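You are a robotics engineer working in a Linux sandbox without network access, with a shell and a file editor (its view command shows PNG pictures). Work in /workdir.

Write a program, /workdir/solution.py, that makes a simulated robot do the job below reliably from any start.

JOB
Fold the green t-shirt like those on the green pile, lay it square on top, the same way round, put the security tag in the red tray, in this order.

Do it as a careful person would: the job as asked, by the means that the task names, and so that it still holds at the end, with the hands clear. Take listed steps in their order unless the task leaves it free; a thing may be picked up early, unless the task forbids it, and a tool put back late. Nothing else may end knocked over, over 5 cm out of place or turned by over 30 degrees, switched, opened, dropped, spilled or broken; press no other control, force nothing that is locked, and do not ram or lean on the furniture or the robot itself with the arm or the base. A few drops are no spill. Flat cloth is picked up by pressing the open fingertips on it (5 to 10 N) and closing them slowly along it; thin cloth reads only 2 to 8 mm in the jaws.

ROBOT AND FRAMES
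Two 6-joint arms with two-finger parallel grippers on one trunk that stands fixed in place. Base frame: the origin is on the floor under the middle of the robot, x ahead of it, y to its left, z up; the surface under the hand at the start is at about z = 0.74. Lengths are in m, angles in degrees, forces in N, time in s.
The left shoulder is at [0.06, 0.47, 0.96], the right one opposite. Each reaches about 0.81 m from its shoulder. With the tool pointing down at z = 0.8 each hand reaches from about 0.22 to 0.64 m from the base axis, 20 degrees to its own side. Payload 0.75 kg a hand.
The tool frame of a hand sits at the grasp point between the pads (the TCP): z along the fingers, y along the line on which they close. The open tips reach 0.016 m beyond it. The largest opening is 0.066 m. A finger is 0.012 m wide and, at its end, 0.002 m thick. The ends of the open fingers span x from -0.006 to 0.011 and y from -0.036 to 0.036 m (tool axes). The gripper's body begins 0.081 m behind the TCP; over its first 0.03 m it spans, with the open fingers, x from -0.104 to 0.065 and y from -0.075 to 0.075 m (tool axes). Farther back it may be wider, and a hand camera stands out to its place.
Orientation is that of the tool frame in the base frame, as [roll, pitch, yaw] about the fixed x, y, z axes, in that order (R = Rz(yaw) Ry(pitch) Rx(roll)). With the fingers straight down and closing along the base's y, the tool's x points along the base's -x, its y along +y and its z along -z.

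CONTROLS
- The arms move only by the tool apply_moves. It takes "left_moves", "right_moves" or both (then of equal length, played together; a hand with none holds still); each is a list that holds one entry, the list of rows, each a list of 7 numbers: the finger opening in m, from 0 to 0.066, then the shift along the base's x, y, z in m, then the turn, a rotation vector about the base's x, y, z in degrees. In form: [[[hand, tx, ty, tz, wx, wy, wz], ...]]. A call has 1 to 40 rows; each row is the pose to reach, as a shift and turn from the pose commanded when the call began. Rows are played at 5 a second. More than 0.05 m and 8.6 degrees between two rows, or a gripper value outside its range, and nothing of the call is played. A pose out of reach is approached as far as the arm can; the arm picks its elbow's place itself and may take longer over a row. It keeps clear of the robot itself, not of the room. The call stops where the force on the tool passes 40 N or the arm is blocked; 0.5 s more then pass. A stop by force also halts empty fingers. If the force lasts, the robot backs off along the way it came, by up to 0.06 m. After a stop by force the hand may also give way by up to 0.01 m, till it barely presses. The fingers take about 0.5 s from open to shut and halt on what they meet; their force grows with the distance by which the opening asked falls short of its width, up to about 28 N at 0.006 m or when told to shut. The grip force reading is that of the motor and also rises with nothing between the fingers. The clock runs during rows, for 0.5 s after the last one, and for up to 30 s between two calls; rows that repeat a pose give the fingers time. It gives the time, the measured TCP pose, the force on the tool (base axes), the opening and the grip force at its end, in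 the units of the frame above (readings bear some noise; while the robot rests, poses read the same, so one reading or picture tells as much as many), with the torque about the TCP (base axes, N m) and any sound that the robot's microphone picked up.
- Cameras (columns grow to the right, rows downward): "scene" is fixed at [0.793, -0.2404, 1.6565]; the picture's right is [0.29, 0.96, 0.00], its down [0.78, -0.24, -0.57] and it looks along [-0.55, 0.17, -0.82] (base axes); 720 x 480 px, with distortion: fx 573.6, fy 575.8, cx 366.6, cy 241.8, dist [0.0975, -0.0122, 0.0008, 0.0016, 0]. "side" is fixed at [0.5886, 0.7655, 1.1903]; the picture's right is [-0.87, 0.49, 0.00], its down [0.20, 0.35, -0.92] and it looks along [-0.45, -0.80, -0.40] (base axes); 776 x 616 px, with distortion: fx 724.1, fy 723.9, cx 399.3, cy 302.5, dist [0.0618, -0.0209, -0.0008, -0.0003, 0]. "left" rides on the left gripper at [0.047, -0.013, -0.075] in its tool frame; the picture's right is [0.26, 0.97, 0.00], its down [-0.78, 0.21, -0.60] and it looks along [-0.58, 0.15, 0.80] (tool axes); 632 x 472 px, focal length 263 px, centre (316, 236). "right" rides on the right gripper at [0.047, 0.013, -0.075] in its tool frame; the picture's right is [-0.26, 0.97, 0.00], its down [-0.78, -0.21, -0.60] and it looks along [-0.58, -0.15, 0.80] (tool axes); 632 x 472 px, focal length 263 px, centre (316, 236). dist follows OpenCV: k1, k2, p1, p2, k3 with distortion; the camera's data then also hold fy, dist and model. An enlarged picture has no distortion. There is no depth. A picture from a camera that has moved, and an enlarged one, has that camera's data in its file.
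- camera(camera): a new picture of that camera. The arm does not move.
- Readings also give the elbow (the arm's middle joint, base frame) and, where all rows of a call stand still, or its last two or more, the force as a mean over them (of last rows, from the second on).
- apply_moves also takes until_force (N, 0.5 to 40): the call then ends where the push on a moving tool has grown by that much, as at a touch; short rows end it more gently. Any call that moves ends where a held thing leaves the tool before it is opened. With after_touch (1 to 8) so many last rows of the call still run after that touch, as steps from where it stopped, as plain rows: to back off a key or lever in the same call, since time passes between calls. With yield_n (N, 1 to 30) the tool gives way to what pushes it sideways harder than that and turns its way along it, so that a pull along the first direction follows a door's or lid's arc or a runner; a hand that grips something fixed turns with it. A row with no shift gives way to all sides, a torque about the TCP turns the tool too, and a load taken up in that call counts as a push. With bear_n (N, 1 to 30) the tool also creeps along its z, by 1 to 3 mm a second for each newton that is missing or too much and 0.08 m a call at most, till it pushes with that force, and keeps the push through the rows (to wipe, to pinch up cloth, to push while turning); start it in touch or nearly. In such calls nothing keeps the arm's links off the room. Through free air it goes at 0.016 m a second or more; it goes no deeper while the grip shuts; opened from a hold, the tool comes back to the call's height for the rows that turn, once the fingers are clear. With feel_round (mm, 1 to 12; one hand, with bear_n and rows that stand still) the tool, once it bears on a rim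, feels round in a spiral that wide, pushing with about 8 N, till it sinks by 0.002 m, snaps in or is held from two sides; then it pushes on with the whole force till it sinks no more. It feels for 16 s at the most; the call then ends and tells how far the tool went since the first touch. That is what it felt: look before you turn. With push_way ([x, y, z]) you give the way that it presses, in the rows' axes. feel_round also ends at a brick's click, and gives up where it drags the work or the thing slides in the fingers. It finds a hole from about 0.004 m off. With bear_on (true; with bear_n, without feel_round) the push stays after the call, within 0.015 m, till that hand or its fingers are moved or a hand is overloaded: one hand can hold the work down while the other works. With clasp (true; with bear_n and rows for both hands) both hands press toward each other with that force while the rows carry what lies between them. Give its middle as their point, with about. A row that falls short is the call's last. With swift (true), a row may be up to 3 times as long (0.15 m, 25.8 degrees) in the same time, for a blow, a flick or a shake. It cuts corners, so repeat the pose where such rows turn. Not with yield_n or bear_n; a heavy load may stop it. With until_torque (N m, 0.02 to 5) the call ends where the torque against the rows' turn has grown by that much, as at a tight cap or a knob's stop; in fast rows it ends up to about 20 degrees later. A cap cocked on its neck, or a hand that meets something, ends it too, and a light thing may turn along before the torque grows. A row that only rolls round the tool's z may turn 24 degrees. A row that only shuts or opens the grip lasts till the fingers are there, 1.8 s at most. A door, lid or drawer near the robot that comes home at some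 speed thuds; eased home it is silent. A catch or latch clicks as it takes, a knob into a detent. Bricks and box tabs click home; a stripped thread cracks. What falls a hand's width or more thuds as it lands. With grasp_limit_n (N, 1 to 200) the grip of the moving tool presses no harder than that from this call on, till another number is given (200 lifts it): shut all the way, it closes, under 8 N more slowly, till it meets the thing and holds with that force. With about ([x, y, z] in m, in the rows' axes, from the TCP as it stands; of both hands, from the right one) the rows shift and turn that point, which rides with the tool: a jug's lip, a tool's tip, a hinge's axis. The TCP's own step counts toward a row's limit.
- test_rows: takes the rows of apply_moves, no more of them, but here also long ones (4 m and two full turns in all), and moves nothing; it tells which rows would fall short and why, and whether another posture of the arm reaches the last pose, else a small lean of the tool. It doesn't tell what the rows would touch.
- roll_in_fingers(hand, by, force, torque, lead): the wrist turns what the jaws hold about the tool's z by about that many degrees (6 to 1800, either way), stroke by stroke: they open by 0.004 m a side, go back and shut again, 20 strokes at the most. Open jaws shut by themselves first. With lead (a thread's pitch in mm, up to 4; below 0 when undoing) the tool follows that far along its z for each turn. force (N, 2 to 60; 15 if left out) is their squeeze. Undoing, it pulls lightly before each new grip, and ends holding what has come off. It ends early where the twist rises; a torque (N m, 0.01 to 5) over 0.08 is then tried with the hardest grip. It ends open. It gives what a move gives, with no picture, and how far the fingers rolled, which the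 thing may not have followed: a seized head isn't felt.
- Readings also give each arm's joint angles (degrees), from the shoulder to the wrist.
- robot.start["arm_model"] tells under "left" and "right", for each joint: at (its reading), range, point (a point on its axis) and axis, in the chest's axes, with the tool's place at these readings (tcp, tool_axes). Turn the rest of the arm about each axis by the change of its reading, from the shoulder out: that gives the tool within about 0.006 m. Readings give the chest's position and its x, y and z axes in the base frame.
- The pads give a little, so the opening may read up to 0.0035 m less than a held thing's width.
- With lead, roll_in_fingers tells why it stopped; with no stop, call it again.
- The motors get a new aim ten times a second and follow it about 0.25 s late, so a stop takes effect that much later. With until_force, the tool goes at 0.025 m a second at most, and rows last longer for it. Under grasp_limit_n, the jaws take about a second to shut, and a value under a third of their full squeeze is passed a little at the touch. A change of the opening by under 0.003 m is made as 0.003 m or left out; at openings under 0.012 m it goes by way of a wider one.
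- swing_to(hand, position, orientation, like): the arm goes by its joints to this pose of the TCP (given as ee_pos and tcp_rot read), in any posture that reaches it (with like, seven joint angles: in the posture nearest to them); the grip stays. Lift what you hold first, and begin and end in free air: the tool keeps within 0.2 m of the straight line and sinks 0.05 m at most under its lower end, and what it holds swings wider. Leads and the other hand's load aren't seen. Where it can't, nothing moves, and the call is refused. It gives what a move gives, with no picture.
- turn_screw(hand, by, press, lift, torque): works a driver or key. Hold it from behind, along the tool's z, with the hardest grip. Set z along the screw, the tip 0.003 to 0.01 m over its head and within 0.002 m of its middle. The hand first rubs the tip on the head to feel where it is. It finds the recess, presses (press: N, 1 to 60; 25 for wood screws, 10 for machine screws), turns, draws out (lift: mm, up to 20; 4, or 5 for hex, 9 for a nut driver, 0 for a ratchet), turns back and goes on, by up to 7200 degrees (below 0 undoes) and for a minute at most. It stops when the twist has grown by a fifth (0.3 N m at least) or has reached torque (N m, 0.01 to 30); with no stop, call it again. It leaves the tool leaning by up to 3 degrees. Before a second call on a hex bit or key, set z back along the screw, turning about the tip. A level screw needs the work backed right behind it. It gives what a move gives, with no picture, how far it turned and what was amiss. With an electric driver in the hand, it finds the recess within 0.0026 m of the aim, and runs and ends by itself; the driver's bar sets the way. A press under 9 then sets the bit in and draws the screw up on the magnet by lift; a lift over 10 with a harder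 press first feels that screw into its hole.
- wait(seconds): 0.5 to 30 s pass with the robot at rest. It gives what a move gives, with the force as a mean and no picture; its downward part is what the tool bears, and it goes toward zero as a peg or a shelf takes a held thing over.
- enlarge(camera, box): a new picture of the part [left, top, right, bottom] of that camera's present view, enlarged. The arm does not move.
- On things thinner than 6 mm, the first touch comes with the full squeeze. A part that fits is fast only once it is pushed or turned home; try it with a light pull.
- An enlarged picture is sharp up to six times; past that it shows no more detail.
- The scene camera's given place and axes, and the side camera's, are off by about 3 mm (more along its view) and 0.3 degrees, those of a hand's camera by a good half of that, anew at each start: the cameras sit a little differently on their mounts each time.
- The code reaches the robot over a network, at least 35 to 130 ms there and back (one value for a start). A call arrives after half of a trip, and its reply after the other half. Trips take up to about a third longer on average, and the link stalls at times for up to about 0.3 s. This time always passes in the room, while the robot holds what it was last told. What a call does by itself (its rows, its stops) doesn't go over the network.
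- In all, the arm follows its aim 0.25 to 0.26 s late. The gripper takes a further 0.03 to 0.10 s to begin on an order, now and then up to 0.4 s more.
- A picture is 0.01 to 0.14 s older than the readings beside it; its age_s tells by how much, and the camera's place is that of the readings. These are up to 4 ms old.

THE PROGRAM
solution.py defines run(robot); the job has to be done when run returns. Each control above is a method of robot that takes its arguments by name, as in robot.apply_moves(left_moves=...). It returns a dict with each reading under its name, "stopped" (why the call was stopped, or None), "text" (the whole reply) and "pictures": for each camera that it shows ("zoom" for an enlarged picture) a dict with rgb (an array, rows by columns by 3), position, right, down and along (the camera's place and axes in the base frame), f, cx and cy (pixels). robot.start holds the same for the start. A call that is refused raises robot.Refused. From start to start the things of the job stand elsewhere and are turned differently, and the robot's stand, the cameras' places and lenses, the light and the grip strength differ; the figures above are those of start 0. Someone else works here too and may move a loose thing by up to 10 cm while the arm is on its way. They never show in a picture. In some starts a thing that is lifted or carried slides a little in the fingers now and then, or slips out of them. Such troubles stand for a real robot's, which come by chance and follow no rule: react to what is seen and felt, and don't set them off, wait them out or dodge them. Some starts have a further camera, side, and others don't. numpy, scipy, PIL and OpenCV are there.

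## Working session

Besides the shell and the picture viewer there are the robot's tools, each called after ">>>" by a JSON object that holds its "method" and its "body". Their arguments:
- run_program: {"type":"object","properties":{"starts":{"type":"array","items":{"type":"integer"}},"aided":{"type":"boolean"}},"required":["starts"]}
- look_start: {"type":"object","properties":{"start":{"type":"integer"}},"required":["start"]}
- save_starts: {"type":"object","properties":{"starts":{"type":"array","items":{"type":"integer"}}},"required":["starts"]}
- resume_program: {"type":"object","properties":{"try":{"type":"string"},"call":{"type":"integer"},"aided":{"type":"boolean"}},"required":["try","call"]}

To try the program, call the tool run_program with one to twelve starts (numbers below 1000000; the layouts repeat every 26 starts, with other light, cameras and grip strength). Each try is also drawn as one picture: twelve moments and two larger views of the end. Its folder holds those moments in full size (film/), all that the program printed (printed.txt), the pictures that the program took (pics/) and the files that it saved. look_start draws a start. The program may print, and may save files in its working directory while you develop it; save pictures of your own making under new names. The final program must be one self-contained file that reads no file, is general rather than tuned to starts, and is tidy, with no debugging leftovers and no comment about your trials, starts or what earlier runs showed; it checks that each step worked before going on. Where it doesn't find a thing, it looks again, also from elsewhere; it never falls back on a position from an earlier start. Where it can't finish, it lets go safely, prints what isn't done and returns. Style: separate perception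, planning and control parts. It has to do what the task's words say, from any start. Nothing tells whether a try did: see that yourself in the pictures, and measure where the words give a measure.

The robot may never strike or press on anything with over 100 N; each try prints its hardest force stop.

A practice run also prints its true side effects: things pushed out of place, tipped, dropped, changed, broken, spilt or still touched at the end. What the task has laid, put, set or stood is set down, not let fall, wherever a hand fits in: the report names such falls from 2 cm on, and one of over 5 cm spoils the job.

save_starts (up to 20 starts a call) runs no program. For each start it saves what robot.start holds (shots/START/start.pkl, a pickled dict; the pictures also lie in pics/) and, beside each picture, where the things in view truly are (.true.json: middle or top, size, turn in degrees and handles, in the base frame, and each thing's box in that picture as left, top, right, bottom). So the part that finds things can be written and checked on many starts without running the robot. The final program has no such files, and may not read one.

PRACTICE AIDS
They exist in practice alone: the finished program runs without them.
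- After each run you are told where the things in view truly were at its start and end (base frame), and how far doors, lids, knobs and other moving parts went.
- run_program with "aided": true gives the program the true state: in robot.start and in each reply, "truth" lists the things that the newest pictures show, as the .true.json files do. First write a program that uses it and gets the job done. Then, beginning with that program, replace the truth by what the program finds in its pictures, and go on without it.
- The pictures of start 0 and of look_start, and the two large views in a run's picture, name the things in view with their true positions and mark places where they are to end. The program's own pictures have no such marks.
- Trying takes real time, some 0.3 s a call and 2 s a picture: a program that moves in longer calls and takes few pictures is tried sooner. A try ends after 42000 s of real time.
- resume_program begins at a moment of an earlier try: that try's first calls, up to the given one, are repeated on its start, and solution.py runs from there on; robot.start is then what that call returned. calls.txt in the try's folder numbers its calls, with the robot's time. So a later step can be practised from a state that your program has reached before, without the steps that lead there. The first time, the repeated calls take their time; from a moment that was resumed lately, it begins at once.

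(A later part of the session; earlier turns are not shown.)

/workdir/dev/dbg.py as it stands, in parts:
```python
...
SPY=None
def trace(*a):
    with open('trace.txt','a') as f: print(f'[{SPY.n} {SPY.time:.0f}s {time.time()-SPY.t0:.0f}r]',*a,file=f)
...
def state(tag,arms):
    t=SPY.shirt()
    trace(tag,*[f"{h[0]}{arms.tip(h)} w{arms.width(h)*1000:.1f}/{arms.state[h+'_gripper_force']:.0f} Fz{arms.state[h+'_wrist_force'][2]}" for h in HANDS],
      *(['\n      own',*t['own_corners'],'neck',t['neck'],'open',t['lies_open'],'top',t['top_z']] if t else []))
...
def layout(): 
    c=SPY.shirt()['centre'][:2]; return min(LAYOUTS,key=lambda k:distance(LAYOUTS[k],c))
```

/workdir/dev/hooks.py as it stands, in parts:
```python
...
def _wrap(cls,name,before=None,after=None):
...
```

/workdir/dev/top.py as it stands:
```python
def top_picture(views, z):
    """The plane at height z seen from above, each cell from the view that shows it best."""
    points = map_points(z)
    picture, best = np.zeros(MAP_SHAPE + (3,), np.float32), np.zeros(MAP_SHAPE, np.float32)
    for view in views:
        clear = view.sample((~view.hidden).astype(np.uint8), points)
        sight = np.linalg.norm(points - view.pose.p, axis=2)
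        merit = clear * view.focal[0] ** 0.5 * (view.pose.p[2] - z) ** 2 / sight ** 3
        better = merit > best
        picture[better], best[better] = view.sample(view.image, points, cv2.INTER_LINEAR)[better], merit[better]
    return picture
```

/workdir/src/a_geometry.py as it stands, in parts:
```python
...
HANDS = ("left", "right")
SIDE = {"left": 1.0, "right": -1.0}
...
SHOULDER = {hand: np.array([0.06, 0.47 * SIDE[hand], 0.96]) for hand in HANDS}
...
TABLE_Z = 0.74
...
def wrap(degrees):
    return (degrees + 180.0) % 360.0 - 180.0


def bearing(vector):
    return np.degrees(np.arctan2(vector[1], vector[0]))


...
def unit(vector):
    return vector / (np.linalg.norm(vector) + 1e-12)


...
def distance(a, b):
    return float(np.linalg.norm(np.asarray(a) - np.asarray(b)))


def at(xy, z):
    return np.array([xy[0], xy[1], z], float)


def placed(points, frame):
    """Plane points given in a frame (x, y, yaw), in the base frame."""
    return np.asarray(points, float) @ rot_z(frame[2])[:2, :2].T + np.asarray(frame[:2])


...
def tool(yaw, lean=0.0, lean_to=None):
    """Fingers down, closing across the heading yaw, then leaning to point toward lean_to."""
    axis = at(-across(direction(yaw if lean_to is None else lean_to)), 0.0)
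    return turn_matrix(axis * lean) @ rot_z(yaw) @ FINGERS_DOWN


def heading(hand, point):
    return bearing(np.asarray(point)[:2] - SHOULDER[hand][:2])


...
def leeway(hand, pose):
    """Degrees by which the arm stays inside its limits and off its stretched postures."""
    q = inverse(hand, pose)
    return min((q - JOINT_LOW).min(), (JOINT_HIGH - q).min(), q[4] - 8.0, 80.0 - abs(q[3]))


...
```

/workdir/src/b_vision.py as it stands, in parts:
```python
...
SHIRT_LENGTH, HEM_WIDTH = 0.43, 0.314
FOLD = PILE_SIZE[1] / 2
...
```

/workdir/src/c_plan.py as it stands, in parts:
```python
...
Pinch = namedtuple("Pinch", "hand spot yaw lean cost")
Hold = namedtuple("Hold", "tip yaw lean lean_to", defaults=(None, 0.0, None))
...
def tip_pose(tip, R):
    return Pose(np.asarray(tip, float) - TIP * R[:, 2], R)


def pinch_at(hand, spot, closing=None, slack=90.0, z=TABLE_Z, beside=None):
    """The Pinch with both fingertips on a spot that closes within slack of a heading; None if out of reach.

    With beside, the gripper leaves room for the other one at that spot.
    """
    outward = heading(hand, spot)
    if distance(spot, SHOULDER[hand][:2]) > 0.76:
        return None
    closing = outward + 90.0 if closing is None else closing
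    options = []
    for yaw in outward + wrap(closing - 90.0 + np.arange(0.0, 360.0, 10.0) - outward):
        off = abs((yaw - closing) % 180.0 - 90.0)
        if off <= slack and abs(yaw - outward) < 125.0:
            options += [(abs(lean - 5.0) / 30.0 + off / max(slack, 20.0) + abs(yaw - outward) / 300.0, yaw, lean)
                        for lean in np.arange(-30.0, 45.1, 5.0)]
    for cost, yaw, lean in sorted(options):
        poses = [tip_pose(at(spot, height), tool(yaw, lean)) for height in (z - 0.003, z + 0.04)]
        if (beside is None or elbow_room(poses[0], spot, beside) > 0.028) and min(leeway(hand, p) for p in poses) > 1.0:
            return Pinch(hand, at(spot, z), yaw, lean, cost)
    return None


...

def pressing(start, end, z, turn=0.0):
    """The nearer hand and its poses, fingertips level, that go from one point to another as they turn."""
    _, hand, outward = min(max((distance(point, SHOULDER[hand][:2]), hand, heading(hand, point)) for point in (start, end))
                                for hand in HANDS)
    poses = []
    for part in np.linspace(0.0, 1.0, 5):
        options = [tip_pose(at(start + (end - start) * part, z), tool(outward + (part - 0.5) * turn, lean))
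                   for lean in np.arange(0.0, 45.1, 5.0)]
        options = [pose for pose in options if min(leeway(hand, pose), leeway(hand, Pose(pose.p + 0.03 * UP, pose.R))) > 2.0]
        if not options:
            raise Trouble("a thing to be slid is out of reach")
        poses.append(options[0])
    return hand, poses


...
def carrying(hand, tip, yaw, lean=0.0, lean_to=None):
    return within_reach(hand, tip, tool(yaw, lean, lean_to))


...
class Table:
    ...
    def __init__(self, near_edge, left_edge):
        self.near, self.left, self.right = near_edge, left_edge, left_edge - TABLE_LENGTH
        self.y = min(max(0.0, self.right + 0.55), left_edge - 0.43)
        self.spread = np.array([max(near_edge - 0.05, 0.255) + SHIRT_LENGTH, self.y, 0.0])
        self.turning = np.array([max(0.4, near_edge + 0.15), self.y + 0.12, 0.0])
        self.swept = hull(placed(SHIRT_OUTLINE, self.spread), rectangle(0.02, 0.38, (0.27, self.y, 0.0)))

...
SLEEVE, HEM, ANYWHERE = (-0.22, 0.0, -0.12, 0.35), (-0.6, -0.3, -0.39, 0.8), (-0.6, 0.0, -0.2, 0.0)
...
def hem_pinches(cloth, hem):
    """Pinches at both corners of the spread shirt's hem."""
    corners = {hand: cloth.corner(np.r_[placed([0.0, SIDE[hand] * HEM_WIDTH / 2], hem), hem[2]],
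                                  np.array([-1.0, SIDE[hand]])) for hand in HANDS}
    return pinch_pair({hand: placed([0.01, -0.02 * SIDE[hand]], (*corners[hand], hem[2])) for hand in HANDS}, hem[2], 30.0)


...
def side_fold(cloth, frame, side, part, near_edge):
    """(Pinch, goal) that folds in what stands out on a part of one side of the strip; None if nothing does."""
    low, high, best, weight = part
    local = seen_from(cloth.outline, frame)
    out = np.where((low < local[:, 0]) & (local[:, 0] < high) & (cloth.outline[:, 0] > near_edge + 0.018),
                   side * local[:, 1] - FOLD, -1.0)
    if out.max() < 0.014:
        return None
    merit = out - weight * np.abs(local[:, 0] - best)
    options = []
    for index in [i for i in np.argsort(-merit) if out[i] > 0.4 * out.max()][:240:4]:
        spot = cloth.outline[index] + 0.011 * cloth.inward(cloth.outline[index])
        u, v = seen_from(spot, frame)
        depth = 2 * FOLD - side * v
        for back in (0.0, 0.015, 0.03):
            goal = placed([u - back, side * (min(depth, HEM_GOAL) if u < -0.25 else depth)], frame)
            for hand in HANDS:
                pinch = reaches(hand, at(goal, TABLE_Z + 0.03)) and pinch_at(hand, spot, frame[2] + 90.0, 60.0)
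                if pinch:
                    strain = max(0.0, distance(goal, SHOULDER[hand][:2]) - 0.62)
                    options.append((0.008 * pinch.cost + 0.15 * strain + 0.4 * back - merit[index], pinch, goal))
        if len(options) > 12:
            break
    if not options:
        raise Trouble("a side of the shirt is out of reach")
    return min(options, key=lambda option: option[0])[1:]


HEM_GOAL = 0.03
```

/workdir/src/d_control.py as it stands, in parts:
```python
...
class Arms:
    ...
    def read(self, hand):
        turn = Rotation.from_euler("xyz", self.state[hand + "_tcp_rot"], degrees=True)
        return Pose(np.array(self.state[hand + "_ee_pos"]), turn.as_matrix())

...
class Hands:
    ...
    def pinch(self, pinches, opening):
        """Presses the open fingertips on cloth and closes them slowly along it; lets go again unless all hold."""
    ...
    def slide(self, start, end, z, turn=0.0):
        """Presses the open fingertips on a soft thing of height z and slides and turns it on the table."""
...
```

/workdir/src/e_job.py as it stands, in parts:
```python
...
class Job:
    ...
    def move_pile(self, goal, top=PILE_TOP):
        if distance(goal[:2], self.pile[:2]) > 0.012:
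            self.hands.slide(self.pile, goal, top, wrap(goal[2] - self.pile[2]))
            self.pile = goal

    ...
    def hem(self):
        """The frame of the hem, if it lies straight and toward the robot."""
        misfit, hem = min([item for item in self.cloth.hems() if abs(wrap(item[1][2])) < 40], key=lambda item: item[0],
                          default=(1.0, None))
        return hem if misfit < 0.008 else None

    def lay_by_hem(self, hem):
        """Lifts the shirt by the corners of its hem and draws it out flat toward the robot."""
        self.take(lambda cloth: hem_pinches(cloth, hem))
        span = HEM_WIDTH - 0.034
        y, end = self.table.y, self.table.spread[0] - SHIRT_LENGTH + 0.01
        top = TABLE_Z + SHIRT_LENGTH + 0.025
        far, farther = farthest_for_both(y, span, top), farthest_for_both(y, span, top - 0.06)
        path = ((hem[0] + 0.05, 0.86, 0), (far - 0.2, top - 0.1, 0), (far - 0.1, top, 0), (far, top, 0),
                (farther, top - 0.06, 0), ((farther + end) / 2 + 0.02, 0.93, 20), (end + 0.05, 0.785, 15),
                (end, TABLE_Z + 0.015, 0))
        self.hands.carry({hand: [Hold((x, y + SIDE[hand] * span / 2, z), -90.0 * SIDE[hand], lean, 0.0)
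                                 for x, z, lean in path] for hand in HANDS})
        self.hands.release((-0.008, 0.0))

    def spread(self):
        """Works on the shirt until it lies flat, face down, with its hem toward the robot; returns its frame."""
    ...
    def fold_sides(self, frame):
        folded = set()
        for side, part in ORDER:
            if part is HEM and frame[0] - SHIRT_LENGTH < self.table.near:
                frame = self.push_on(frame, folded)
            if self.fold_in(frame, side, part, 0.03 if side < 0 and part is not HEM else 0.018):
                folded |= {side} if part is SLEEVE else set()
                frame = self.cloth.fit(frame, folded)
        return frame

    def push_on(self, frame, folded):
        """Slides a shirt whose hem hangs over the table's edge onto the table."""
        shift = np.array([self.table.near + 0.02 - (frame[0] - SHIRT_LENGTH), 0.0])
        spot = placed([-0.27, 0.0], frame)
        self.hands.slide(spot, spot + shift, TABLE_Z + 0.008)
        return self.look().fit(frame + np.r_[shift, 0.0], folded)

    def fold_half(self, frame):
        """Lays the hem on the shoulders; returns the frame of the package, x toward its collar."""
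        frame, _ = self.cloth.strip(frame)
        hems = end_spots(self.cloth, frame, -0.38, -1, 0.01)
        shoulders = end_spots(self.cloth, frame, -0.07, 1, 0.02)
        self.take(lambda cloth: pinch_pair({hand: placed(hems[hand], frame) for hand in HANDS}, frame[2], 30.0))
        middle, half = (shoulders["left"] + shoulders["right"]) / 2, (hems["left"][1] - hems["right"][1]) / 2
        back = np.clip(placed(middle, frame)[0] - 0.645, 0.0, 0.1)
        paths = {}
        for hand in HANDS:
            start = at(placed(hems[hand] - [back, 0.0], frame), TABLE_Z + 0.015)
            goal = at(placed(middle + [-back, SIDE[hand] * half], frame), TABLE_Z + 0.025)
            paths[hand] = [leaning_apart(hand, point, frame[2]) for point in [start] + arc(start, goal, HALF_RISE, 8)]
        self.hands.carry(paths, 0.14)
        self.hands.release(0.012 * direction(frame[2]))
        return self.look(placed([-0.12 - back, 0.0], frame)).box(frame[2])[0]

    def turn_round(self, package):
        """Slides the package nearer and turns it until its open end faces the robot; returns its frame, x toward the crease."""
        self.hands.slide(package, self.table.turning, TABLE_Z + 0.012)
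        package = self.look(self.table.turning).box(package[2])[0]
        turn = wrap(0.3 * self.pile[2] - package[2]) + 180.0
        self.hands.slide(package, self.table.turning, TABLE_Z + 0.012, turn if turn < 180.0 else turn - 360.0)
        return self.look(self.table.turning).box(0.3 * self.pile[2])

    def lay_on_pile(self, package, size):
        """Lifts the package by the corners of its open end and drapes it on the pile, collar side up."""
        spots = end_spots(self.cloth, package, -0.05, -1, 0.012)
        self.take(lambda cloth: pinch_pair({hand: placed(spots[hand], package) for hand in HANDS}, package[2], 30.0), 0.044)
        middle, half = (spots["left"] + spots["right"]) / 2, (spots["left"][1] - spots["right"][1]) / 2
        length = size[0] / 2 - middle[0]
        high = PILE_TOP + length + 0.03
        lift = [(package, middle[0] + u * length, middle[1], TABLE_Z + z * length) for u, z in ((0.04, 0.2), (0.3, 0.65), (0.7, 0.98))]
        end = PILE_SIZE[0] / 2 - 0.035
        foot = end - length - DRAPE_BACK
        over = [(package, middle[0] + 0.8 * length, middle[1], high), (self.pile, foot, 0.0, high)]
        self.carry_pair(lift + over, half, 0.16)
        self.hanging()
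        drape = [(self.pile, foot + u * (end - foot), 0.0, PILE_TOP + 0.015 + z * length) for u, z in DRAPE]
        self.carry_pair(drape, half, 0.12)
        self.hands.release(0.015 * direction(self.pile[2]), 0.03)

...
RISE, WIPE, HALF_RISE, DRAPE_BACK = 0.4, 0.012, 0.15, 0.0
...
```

```bash
cd /workdir && mkdir -p old/src011 && cp src/* old/src011/ && python3 - <<'E'
import re
def sub(f,a,b):
    s=open(f).read(); assert s.count(a)==1,(f,a,s.count(a)); open(f,'w').write(s.replace(a,b))
f='src/c_plan.py'
s=open(f).read()
i=s.index('def pinch_at'); j=s.index('def pressing')
s=s[:i]+'''def pinch_at(hand, spot, closing=None, slack=90.0, z=TABLE_Z, best_lean=5.0):
    """The Pinch with both fingertips on a spot that closes within slack of a heading; None if out of reach."""
    outward = heading(hand, spot)
    if distance(spot, SHOULDER[hand][:2]) > 0.76:
        return None
    closing = outward + 90.0 if closing is None else closing
    options = []
    for yaw in outward + wrap(closing - 90.0 + np.arange(0.0, 360.0, 10.0) - outward):
        off = abs((yaw - closing) % 180.0 - 90.0)
        if off <= slack and abs(yaw - outward) < 125.0:
            options += [(abs(lean - best_lean) / 30.0 + off / max(slack, 20.0) + abs(yaw - outward) / 300.0, yaw, lean)
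                        for lean in np.arange(-30.0, 45.1, 5.0)]
    for cost, yaw, lean in sorted(options):
        if min(leeway(hand, tip_pose(at(spot, height), tool(yaw, lean))) for height in (z - 0.003, z + 0.04)) > 1.0:
            return Pinch(hand, at(spot, z), yaw, lean, cost)
    return None


def pinch_pair(spots, closing, z=TABLE_Z):
    """Pinches of both hands at their spots, leaning apart as far as the grippers need; None if there are none."""
    needed = (0.225 - distance(*spots.values())) / 0.0022
    for best_lean in np.arange(5.0, 40.1, 5.0):
        pinches = [pinch_at(hand, spots[hand], closing, 30.0, z, best_lean) for hand in HANDS]
        if None not in pinches and sum(pinch.lean for pinch in pinches) >= needed:
            return pinches
    return None


def leaning_apart(hand, tip, axis, ahead=0.0):
    """The Hold at a point that closes along an axis, its fingers pointing toward the other hand and ahead."""
    for inward in (30.0, 25.0, 20.0, 15.0):
        lean = np.array([ahead, -SIDE[hand] * inward])
        hold = Hold(tip, axis - 90.0 * SIDE[hand], float(np.linalg.norm(lean)), axis + bearing(lean))
        if leeway(hand, carrying(hand, *hold)) > 1.0:
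            break
    return hold


'''+s[j:]
open(f,'w').write(s)
sub(f,"for hand in HANDS}, hem[2], 30.0)","for hand in HANDS}, hem[2])")
sub(f,"""        self.y = min(max(0.0, self.right + 0.55), left_edge - 0.43)
        self.spread = np.array([max(near_edge - 0.05, 0.255) + SHIRT_LENGTH, self.y, 0.0])""",
"""        self.y = min(max(0.015, self.right + 0.55), left_edge - 0.41)
        self.spread = np.array([(max(near_edge + 0.012, 0.265) if near_edge < 0.285 else 0.27) + SHIRT_LENGTH, self.y, 0.0])""")
sub(f,"""        depth = 2 * FOLD - side * v
        for back in (0.0, 0.015, 0.03):
            goal = placed([u - back, side * (min(depth, HEM_GOAL) if u < -0.25 else depth)], frame)
""","""        depth = 2 * FOLD + 0.005 - side * v
        if u < -0.25:
            u, depth = max(u - HEM_PULL * (part is HEM), 0.012 - SHIRT_LENGTH), min(depth, HEM_GOAL)
        for back in (0.0, 0.015, 0.03):
            goal = placed([u - back, side * depth], frame)
            goal[0] = max(goal[0], 0.268)
""")
sub(f,"HEM_GOAL = 0.03","HEM_GOAL, HEM_PULL = 0.038, 0.02")
f='src/e_job.py'
sub(f,"self.table.spread[0] - SHIRT_LENGTH + 0.01\n","self.table.spread[0] - SHIRT_LENGTH + 0.02\n")
sub(f,"""            if part is HEM and frame[0] - SHIRT_LENGTH < self.table.near:
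                frame""","""            if part is HEM and side > 0 and frame[0] - SHIRT_LENGTH < self.table.near - 0.015:
                frame""")
sub(f,"""self.table.near + 0.02 - (frame[0] - SHIRT_LENGTH), 0.0])
        spot = placed([-0.27, 0.0], frame)
        self.hands.slide(spot, spot + shift, TABLE_Z + 0.008)""","""self.table.near + 0.03 - (frame[0] - SHIRT_LENGTH), 0.0])
        spot = placed([-0.14, 0.0], frame)
        spot[0] = min(spot[0], 0.61 - shift[0])
        self.hands.slide(spot, spot + shift, TABLE_Z + 0.015)""")
sub(f,"for hand in HANDS}, frame[2], 30.0))","for hand in HANDS}, frame[2]))")
sub(f,"for hand in HANDS}, package[2], 30.0), 0.044)","for hand in HANDS}, package[2]), 0.044)")
sub(f,"turn if turn < 180.0 else turn - 360.0)","1.08 * (turn if turn < 180.0 else turn - 360.0))")
sub(f,"            self.hands.slide(self.pile, goal, top, wrap(goal[2] - self.pile[2]))","            self.hands.slide(self.pile, goal[:2] + 0.015 * unit(goal[:2] - self.pile[:2]), top, wrap(goal[2] - self.pile[2]))")
E
cat > dev/e7.py <<'E'
VAR={0:(0.02,0.15,0.0),14:(0.0,0.15,0.0),7:(0.02,0.12,0.015),22:(0.0,0.12,0.015),16:(0.02,0.17,-0.015),2:(0.02,0.17,-0.015),
 23:(0.03,0.15,0.0),12:(0.02,0.15,0.0),18:(0.02,0.15,0.015),21:(0.03,0.12,0.0),25:(0.0,0.15,-0.015),8:(0.02,0.15,0.0)}
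def _var(J,r):
    global HEM_PULL,HALF_RISE,DRAPE_BACK
    lay=layout(); HEM_PULL,HALF_RISE,DRAPE_BACK=VAR.get(lay,VAR[0]); trace('variant',lay,HEM_PULL,HALF_RISE,DRAPE_BACK)
_wrap(Job,'survey',after=_var)
E
cat >> dev/hooks.py <<'E'
def _dump(name):
    def b(J,*a,**k):
        d={k_:v for k_,v in J.__dict__.items() if k_ in('pile','tray','tag','pile_home','tray_home')}
        pickle.dump(dict(job=d,arms={h:J.calibration.arms[h].values for h in HANDS},mounts=J.calibration.mounts,edges=(J.table.near,J.table.left),
            fingers={h:np.packbits(m) for h,m in J.eyes.fingers.items()},aim={h:tuple(J.arms.aim[h]) for h in HANDS},grip=J.arms.grip,yaw=J.hands.yaw,mask=np.packbits(J.cloth.mask),args=a,state={k_:v for k_,v in J.arms.state.items() if k_!='pictures'}),open(f's{SPY.n:03d}_{name}.st','wb'))
    return b
for _n in ('fold_sides','fold_half','turn_round','lay_on_pile'): _wrap(Job,_n,before=_dump(_n))
E
sed -i 's/0.095/0.088/g' tools/mock.py
python3 tools/build.py dev/top.py dev/dbg.py dev/hooks.py dev/e7.py && for s in 0 8 12 15 18 23; do (python3 tools/mock.py $s 2>&1 | tail -5 | sed "s/^/$s /" ) ; done; grep -E "pinch |slide " /tmp/mock/trace.txt | cut -c1-150
```

```text
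0 ok 258.40000000000003
8 reach drape left [ 0.53 -0.06  0.93] [(3, -2)]
8 ok 262.20000000000005
12 ok 258.40000000000003
15 ok 318.3999999999999
18 ok 271.6
23 reach side left [ 0.58 -0.05  0.86] [(3, -2)]
23 ok 310.79999999999984
[29 24s 10r] slide [ 0.476 -0.222] [ 0.398 -0.076] 0.765
[41 41s 10r] pinch left [0.51  0.044 0.74 ] -43 10
[48 55s 10r] pinch right [ 0.361 -0.095  0.74 ] 51 5
[60 72s 11r] pinch left [0.51  0.044 0.74 ] -43 10
[67 86s 11r] pinch right [ 0.423 -0.126  0.74 ] 43 5
[80 102s 12r] pinch left [0.34 0.12 0.74] -90 5 right [ 0.34  -0.154  0.74 ] 90 5
[92 122s 12r] pinch left [0.587 0.211 0.74 ] 0 5
[104 139s 12r] pinch right [ 0.587 -0.247  0.74 ] -1 5
[116 156s 13r] pinch right [ 0.31  -0.163  0.74 ] 1 5
[129 170s 13r] pinch left [0.275 0.049 0.74 ] -90 25 right [ 0.275 -0.084  0.74 ] 90 25
[139 184s 13r] slide [ 0.581 -0.018  0.007] [0.4   0.102 0.   ] 0.752
[149 199s 13r] slide [0.4   0.102 0.007] [0.4   0.102 0.   ] 0.752 191.80096082727712
[159 219s 14r] slide [ 0.543 -0.499 -8.   ] [ 0.394 -0.126] 0.802 0.0
[166 235s 14r] pinch left [0.301 0.169 0.74 ] -90 25 right [0.301 0.036 0.74 ] 90 25
[181 252s 14r] slide [ 0.4  -0.14 -8.  ] [ 0.549 -0.513] 0.8140000000000001 0.0
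```

>>> {"method": "run_program", "body": {"starts": [0,2,7,8,12,14,16,18,21,22,23,25], "aided": true}}

```text
start 0: the program ran to its end; ended at 281 s after 189 calls; force stops 0; side effects: gt pile was pushed out of place; picture: runs/013_start0/film.png
truly, at the start (base frame, m): green t-shirt middle [0.485, 0.009, 0.768], its own corners (two of the hem, then the upper outer ends) [[0.538, -0.048, 0.742], [0.448, -0.013, 0.741], [0.547, 0.069, 0.741], [0.531, 0.026, 0.777]], the middle of its top edge [0.521, 0.035, 0.769], 22% lying open; security tag middle [0.309, -0.448, 0.751], turned 12.0 degrees; red tray top [0.339, 0.314, 0.744], turned 105.0 degrees; red tray middle [0.339, 0.314, 0.755], turned -75.0 degrees; folded green t-shirt middle [0.516, -0.397, 0.792], turned -78.0 degrees
truly, at the end (base frame, m): green t-shirt middle [0.387, 0.144, 0.751], its own corners (two of the hem, then the upper outer ends) [[0.464, 0.312, 0.742], [0.513, 0.269, 0.754], [0.312, 0.128, 0.747], [0.298, 0.151, 0.77]], the middle of its top edge [0.251, 0.039, 0.742], 43% lying open; security tag middle [0.309, -0.448, 0.751], turned 12.0 degrees; red tray top [0.333, 0.396, 0.744], turned 90.0 degrees; folded green t-shirt middle [0.4, -0.18, 0.792], turned -76.0 degrees; folded green t-shirt middle [0.406, -0.183, 0.771], turned -75.0 degrees; red tray middle [0.333, 0.396, 0.755], turned -90.0 degrees; folded green t-shirt middle [0.41, -0.174, 0.75], turned -78.0 degrees
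Not done: the shirt could not be pinched

start 2: the program ran to its end; ended at 317 s after 180 calls; force stops 0; side effects: gt pile was pushed out of place; picture: runs/013_start2/film.png
truly, at the start (base frame, m): green t-shirt middle [0.466, -0.165, 0.768], its own corners (two of the hem, then the upper outer ends) [[0.532, -0.205, 0.742], [0.437, -0.196, 0.741], [0.51, -0.089, 0.741], [0.506, -0.135, 0.776]], the middle of its top edge [0.494, -0.13, 0.769], 22% lying open; security tag middle [0.322, -0.432, 0.751], turned 81.0 degrees; red tray top [0.49, 0.141, 0.744], turned 120.0 degrees; red tray middle [0.49, 0.141, 0.755], turned -60.0 degrees; folded green t-shirt middle [0.567, -0.529, 0.792], turned -106.0 degrees; folded green t-shirt middle [0.567, -0.541, 0.771], turned -105.0 degrees; folded green t-shirt middle [0.574, -0.535, 0.75], turned -107.0 degrees
truly, at the end (base frame, m): green t-shirt middle [0.408, 0.079, 0.75], its own corners (two of the hem, then the upper outer ends) [[0.564, -0.042, 0.757], [0.468, -0.094, 0.753], [0.354, 0.156, 0.761], [0.35, 0.132, 0.767]], the middle of its top edge [0.261, 0.169, 0.742], 44% lying open; security tag middle [0.322, -0.432, 0.751], turned 81.0 degrees; red tray top [0.377, 0.322, 0.744], turned 90.0 degrees; red tray middle [0.377, 0.322, 0.755], turned -90.0 degrees; folded green t-shirt middle [0.423, -0.237, 0.792], turned -104.0 degrees; folded green t-shirt middle [0.424, -0.25, 0.771], turned -103.0 degrees; folded green t-shirt middle [0.431, -0.244, 0.75], turned -105.0 degrees
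Not done: stopped in row 18 (left hand): the arm was blocked (arm near the other arm); the commanded pose is now the measured one

start 7: the program ran to its end; ended at 362 s after 220 calls; force stops 0; side effects: none; picture: runs/013_start7/film.png
truly, at the start (base frame, m): green t-shirt middle [0.425, -0.086, 0.768], its own corners (two of the hem, then the upper outer ends) [[0.463, -0.154, 0.742], [0.385, -0.098, 0.741], [0.501, -0.042, 0.741], [0.475, -0.08, 0.776]], the middle of its top edge [0.467, -0.069, 0.769], 22% lying open; security tag middle [0.281, -0.292, 0.751], turned 52.0 degrees; red tray top [0.403, 0.283, 0.744], turned 98.0 degrees; red tray middle [0.403, 0.283, 0.755], turned -82.0 degrees; folded green t-shirt middle [0.5, -0.465, 0.792], turned -74.0 degrees; folded green t-shirt middle [0.506, -0.469, 0.771], turned -73.0 degrees; folded green t-shirt middle [0.51, -0.46, 0.75], turned -75.0 degrees
truly, at the end (base frame, m): green t-shirt middle [0.495, -0.449, 0.815], its own corners (two of the hem, then the upper outer ends) [[0.562, -0.415, 0.818], [0.634, -0.452, 0.811], [0.477, -0.475, 0.807], [0.483, -0.397, 0.814]], the middle of its top edge [0.582, -0.443, 0.811], 32% lying open; security tag middle [0.317, 0.068, 0.751], turned 21.0 degrees; red tray top [0.399, 0.286, 0.744], turned 98.0 degrees; red tray middle [0.399, 0.286, 0.755], turned -82.0 degrees; folded green t-shirt middle [0.494, -0.438, 0.792], turned -72.0 degrees; folded green t-shirt middle [0.5, -0.444, 0.771], turned -71.0 degrees; folded green t-shirt middle [0.504, -0.435, 0.75], turned -73.0 degrees
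Not done: the left hand closed on nothing

start 8: the program ran to its end; ended at 312 s after 187 calls; force stops 0; side effects: gt pile was pushed out of place; picture: runs/013_start8/film.png
truly, at the start (base frame, m): green t-shirt middle [0.489, 0.224, 0.768], its own corners (two of the hem, then the upper outer ends) [[0.527, 0.156, 0.742], [0.449, 0.212, 0.741], [0.565, 0.268, 0.741], [0.539, 0.23, 0.776]], the middle of its top edge [0.531, 0.24, 0.769], 22% lying open; security tag middle [0.478, -0.378, 0.751], turned -50.0 degrees; red tray top [0.498, 0.406, 0.744], turned 112.0 degrees; folded green t-shirt middle [0.531, -0.17, 0.792], turned -99.0 degrees; folded green t-shirt middle [0.533, -0.183, 0.771], turned -98.0 degrees; folded green t-shirt middle [0.539, -0.179, 0.75], turned -100.0 degrees; red tray middle [0.498, 0.406, 0.755], turned -68.0 degrees
truly, at the end (base frame, m): green t-shirt middle [0.433, 0.143, 0.752], its own corners (two of the hem, then the upper outer ends) [[0.332, 0.179, 0.745], [0.34, 0.047, 0.749], [0.412, 0.149, 0.745], [0.429, 0.18, 0.749]], the middle of its top edge [0.322, 0.141, 0.744], 29% lying open; security tag middle [0.436, -0.497, 0.751], turned -66.0 degrees; red tray top [0.498, 0.406, 0.744], turned 112.0 degrees; folded green t-shirt middle [0.425, -0.117, 0.792], turned -100.0 degrees; folded green t-shirt middle [0.427, -0.132, 0.771], turned -99.0 degrees; folded green t-shirt middle [0.434, -0.126, 0.75], turned -102.0 degrees; red tray middle [0.498, 0.406, 0.755], turned -68.0 degrees
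Not done: the shirt could not be pinched

start 12: the program ran to its end; ended at 342 s after 206 calls; force stops 0; side effects: none; picture: runs/013_start12/film.png
truly, at the start (base frame, m): green t-shirt middle [0.549, 0.164, 0.768], its own corners (two of the hem, then the upper outer ends) [[0.62, 0.132, 0.742], [0.524, 0.13, 0.741], [0.584, 0.244, 0.741], [0.586, 0.198, 0.776]], the middle of its top edge [0.573, 0.202, 0.769], 22% lying open; security tag middle [0.458, -0.169, 0.751], turned 29.0 degrees; red tray top [0.464, 0.42, 0.744], turned 76.0 degrees; red tray middle [0.464, 0.42, 0.755], turned -104.0 degrees; folded green t-shirt middle [0.554, -0.339, 0.792], turned -72.0 degrees; folded green t-shirt middle [0.56, -0.345, 0.771], turned -71.0 degrees; folded green t-shirt middle [0.563, -0.335, 0.75], turned -74.0 degrees
truly, at the end (base frame, m): green t-shirt middle [0.505, -0.26, 0.79], its own corners (two of the hem, then the upper outer ends) [[0.595, -0.252, 0.838], [0.634, -0.369, 0.833], [0.491, -0.218, 0.758], [0.523, -0.175, 0.751]], the middle of its top edge [0.424, -0.147, 0.744], 37% lying open; security tag middle [0.367, -0.387, 0.751], turned 5.0 degrees; red tray top [0.464, 0.42, 0.744], turned 76.0 degrees; folded green t-shirt middle [0.553, -0.331, 0.792], turned -76.0 degrees; folded green t-shirt middle [0.559, -0.335, 0.771], turned -75.0 degrees; folded green t-shirt middle [0.563, -0.326, 0.75], turned -78.0 degrees; red tray middle [0.464, 0.42, 0.755], turned -104.0 degrees
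Not done: stopped in row 2 (right hand): the held thing left the tool; the commanded pose is now the measured one

start 14: the program ran to its end; ended at 332 s after 203 calls; force stops 0; side effects: gt pile was pushed out of place; picture: runs/013_start14/film.png
truly, at the start (base frame, m): green t-shirt middle [0.418, -0.068, 0.768], its own corners (two of the hem, then the upper outer ends) [[0.484, -0.108, 0.742], [0.389, -0.098, 0.741], [0.462, 0.008, 0.741], [0.458, -0.038, 0.776]], the middle of its top edge [0.446, -0.033, 0.769], 22% lying open; security tag middle [0.351, -0.372, 0.751], turned -168.0 degrees; red tray top [0.377, 0.199, 0.744], turned 127.0 degrees; red tray middle [0.377, 0.199, 0.755], turned -53.0 degrees; folded green t-shirt middle [0.541, -0.498, 0.792], turned -79.0 degrees; folded green t-shirt middle [0.547, -0.499, 0.771], turned -78.0 degrees; folded green t-shirt middle [0.552, -0.492, 0.75], turned -80.0 degrees
truly, at the end (base frame, m): green t-shirt middle [0.377, 0.143, 0.75], its own corners (two of the hem, then the upper outer ends) [[0.51, 0.285, 0.745], [0.522, 0.241, 0.751], [0.31, 0.107, 0.745], [0.29, 0.138, 0.752]], the middle of its top edge [0.217, 0.066, 0.744], 46% lying open; security tag middle [0.284, -0.425, 0.751], turned -96.0 degrees; red tray top [0.327, 0.393, 0.744], turned 90.0 degrees; folded green t-shirt middle [0.393, -0.173, 0.792], turned -77.0 degrees; folded green t-shirt middle [0.4, -0.175, 0.771], turned -76.0 degrees; red tray middle [0.327, 0.393, 0.755], turned -90.0 degrees; folded green t-shirt middle [0.404, -0.167, 0.75], turned -78.0 degrees
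Not done: the shirt could not be pinched

start 16: the program ran to its end; ended at 266 s after 156 calls; force stops 0; side effects: gt pile was pushed out of place; picture: runs/013_start16/film.png
truly, at the start (base frame, m): green t-shirt middle [0.461, 0.154, 0.768], its own corners (two of the hem, then the upper outer ends) [[0.509, 0.093, 0.742], [0.423, 0.135, 0.741], [0.528, 0.209, 0.741], [0.509, 0.167, 0.777]], the middle of its top edge [0.499, 0.176, 0.769], 22% lying open; security tag middle [0.35, -0.375, 0.751], turned 173.0 degrees; red tray top [0.382, 0.363, 0.744], turned 63.0 degrees; red tray middle [0.382, 0.363, 0.755], turned -117.0 degrees; folded green t-shirt middle [0.422, -0.182, 0.792], turned -101.0 degrees; folded green t-shirt middle [0.424, -0.197, 0.771], turned -100.0 degrees; folded green t-shirt middle [0.43, -0.19, 0.75], turned -103.0 degrees
truly, at the end (base frame, m): green t-shirt middle [0.386, 0.135, 0.75], its own corners (two of the hem, then the upper outer ends) [[0.557, 0.026, 0.75], [0.469, -0.069, 0.757], [0.287, 0.199, 0.754], [0.359, 0.21, 0.767]], the middle of its top edge [0.265, 0.266, 0.742], 47% lying open; security tag middle [0.292, -0.466, 0.751], turned -116.0 degrees; red tray top [0.357, 0.395, 0.744], turned 90.0 degrees; red tray middle [0.357, 0.395, 0.755], turned -90.0 degrees; folded green t-shirt middle [0.405, -0.242, 0.792], turned -86.0 degrees; folded green t-shirt middle [0.412, -0.246, 0.771], turned -85.0 degrees; folded green t-shirt middle [0.417, -0.241, 0.75], turned -88.0 degrees
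Not done: stopped in row 13 (left hand): the arm was blocked (arm near the other arm); the commanded pose is now the measured one

start 18: the program ran to its end; ended at 329 s after 195 calls; force stops 0; side effects: gt pile was pushed out of place; picture: runs/013_start18/film.png
truly, at the start (base frame, m): green t-shirt middle [0.373, 0.032, 0.768], its own corners (two of the hem, then the upper outer ends) [[0.418, -0.032, 0.742], [0.334, 0.016, 0.741], [0.444, 0.083, 0.741], [0.422, 0.043, 0.777]], the middle of its top edge [0.413, 0.053, 0.769], 22% lying open; security tag middle [0.314, -0.277, 0.751], turned 151.0 degrees; red tray top [0.454, 0.27, 0.744], turned 51.0 degrees; red tray middle [0.454, 0.27, 0.755], turned -129.0 degrees; folded green t-shirt middle [0.395, -0.454, 0.792], turned -84.0 degrees; folded green t-shirt middle [0.401, -0.455, 0.771], turned -83.0 degrees; folded green t-shirt middle [0.406, -0.45, 0.75], turned -85.0 degrees
truly, at the end (base frame, m): green t-shirt middle [0.379, 0.135, 0.751], its own corners (two of the hem, then the upper outer ends) [[0.4, 0.301, 0.746], [0.479, 0.286, 0.759], [0.32, 0.09, 0.747], [0.278, 0.127, 0.759]], the middle of its top edge [0.264, 0.008, 0.742], 43% lying open; security tag middle [0.594, -0.375, 0.751], turned 69.0 degrees; red tray top [0.366, 0.392, 0.744], turned 89.0 degrees; folded green t-shirt middle [0.403, -0.21, 0.792], turned -87.0 degrees; red tray middle [0.366, 0.392, 0.755], turned -91.0 degrees; folded green t-shirt middle [0.409, -0.216, 0.771], turned -86.0 degrees; folded green t-shirt middle [0.414, -0.212, 0.75], turned -89.0 degrees
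Not done: the shirt could not be pinched

start 21: the program ran to its end; ended at 55 s after 39 calls; force stops 0; side effects: gt tag was dropped, not set down; security tag was let fall 7 cm into its place; picture: runs/013_start21/film.png
truly, at the start (base frame, m): green t-shirt middle [0.495, 0.029, 0.768], its own corners (two of the hem, then the upper outer ends) [[0.561, -0.012, 0.742], [0.465, -0.001, 0.741], [0.541, 0.103, 0.741], [0.536, 0.058, 0.777]], the middle of its top edge [0.524, 0.063, 0.769], 22% lying open; security tag middle [0.343, -0.251, 0.751], turned -153.0 degrees; red tray top [0.335, 0.282, 0.744], turned 106.0 degrees; red tray middle [0.335, 0.282, 0.755], turned -74.0 degrees; folded green t-shirt middle [0.557, -0.39, 0.792], turned -115.0 degrees
truly, at the end (base frame, m): green t-shirt middle [0.495, 0.029, 0.768], its own corners (two of the hem, then the upper outer ends) [[0.561, -0.012, 0.742], [0.465, -0.001, 0.741], [0.541, 0.103, 0.741], [0.536, 0.058, 0.777]], the middle of its top edge [0.524, 0.063, 0.769], 22% lying open; security tag middle [0.329, -0.292, 0.751], turned -138.0 degrees; red tray top [0.332, 0.392, 0.744], turned 90.0 degrees; folded green t-shirt middle [0.557, -0.39, 0.792], turned -115.0 degrees; folded green t-shirt middle [0.555, -0.394, 0.771], turned -114.0 degrees; folded green t-shirt middle [0.563, -0.39, 0.75], turned -117.0 degrees; red tray middle [0.332, 0.392, 0.755], turned -90.0 degrees
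Not done: stopped in row 7 (right hand): the held thing left the tool; the commanded pose is now the measured one

start 22: the program ran to its end; ended at 419 s after 243 calls; force stops 0; side effects: none; picture: runs/013_start22/film.png
truly, at the start (base frame, m): green t-shirt middle [0.429, -0.072, 0.768], its own corners (two of the hem, then the upper outer ends) [[0.497, -0.11, 0.742], [0.401, -0.103, 0.741], [0.471, 0.005, 0.741], [0.469, -0.041, 0.776]], the middle of its top edge [0.456, -0.036, 0.769], 22% lying open; security tag middle [0.399, -0.483, 0.751], turned 101.0 degrees; red tray top [0.499, 0.248, 0.744], turned 73.0 degrees; folded green t-shirt middle [0.583, -0.388, 0.792], turned -95.0 degrees; folded green t-shirt middle [0.586, -0.398, 0.771], turned -94.0 degrees; folded green t-shirt middle [0.592, -0.395, 0.75], turned -97.0 degrees; red tray middle [0.499, 0.248, 0.755], turned -107.0 degrees
truly, at the end (base frame, m): green t-shirt middle [0.55, -0.299, 0.795], its own corners (two of the hem, then the upper outer ends) [[0.545, -0.141, 0.768], [0.625, -0.199, 0.749], [0.527, -0.405, 0.812], [0.588, -0.191, 0.746]], the middle of its top edge [0.646, -0.409, 0.804], 37% lying open; security tag middle [0.42, -0.063, 0.751], turned 160.0 degrees; red tray top [0.494, 0.25, 0.744], turned 73.0 degrees; red tray middle [0.494, 0.25, 0.755], turned -107.0 degrees; folded green t-shirt middle [0.566, -0.354, 0.792], turned -101.0 degrees; folded green t-shirt middle [0.568, -0.369, 0.771], turned -99.0 degrees; folded green t-shirt middle [0.574, -0.363, 0.75], turned -102.0 degrees
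Not done: the left hand closed on nothing

start 23: the program ran to its end; ended at 268 s after 162 calls; force stops 0; side effects: none; picture: runs/013_start23/film.png
truly, at the start (base frame, m): green t-shirt middle [0.485, -0.194, 0.768], its own corners (two of the hem, then the upper outer ends) [[0.526, -0.26, 0.742], [0.445, -0.209, 0.741], [0.558, -0.147, 0.741], [0.534, -0.186, 0.776]], the middle of its top edge [0.525, -0.176, 0.769], 22% lying open; security tag middle [0.296, -0.434, 0.751], turned 156.0 degrees; red tray top [0.353, 0.057, 0.744], turned 73.0 degrees; red tray middle [0.353, 0.057, 0.755], turned -107.0 degrees; folded green t-shirt middle [0.541, -0.501, 0.792], turned -98.0 degrees; folded green t-shirt middle [0.543, -0.513, 0.771], turned -97.0 degrees; folded green t-shirt middle [0.549, -0.51, 0.75], turned -100.0 degrees
truly, at the end (base frame, m): green t-shirt middle [0.467, -0.019, 0.747], its own corners (two of the hem, then the upper outer ends) [[0.252, -0.107, 0.75], [0.27, 0.034, 0.759], [0.571, -0.049, 0.756], [0.56, -0.025, 0.77]], the middle of its top edge [0.66, -0.032, 0.742], 53% lying open; security tag middle [0.296, -0.434, 0.751], turned 156.0 degrees; red tray top [0.335, 0.318, 0.744], turned 90.0 degrees
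Not done: the shirt could not be pinched

start 25: the program ran to its end; ended at 322 s after 216 calls; force stops 0; side effects: gt pile was pushed out of place; picture: runs/013_start25/film.png
truly, at the start (base frame, m): green t-shirt middle [0.445, 0.061, 0.768], its own corners (two of the hem, then the upper outer ends) [[0.504, 0.011, 0.742], [0.411, 0.036, 0.741], [0.5, 0.129, 0.741], [0.489, 0.084, 0.776]], the middle of its top edge [0.478, 0.091, 0.769], 22% lying open; security tag middle [0.318, -0.341, 0.751], turned 46.0 degrees; red tray top [0.385, 0.256, 0.744], turned 126.0 degrees; red tray middle [0.385, 0.256, 0.755], turned -54.0 degrees; folded green t-shirt middle [0.524, -0.429, 0.792], turned -118.0 degrees; folded green t-shirt middle [0.522, -0.432, 0.771], turned -116.0 degrees; folded green t-shirt middle [0.529, -0.429, 0.75], turned -119.0 degrees
truly, at the end (base frame, m): green t-shirt middle [0.377, 0.134, 0.752], its own corners (two of the hem, then the upper outer ends) [[0.419, -0.02, 0.755], [0.399, -0.041, 0.759], [0.343, 0.199, 0.751], [0.391, 0.204, 0.763]], the middle of its top edge [0.288, 0.284, 0.743], 41% lying open; security tag middle [0.295, -0.428, 0.751], turned 46.0 degrees; red tray top [0.348, 0.397, 0.744], turned 90.0 degrees; folded green t-shirt middle [0.401, -0.233, 0.792], turned -97.0 degrees; red tray middle [0.348, 0.397, 0.755], turned -90.0 degrees; folded green t-shirt middle [0.404, -0.246, 0.771], turned -96.0 degrees
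Not done: the shirt could not be pinched
```

```bash
cd /workdir && python3 tools/seq.py 013_start0,013_start2,013_start7,013_start8,013_start12,013_start14 158 flat,side,half,turn,drape,onpile
```

```text
(no output)
```

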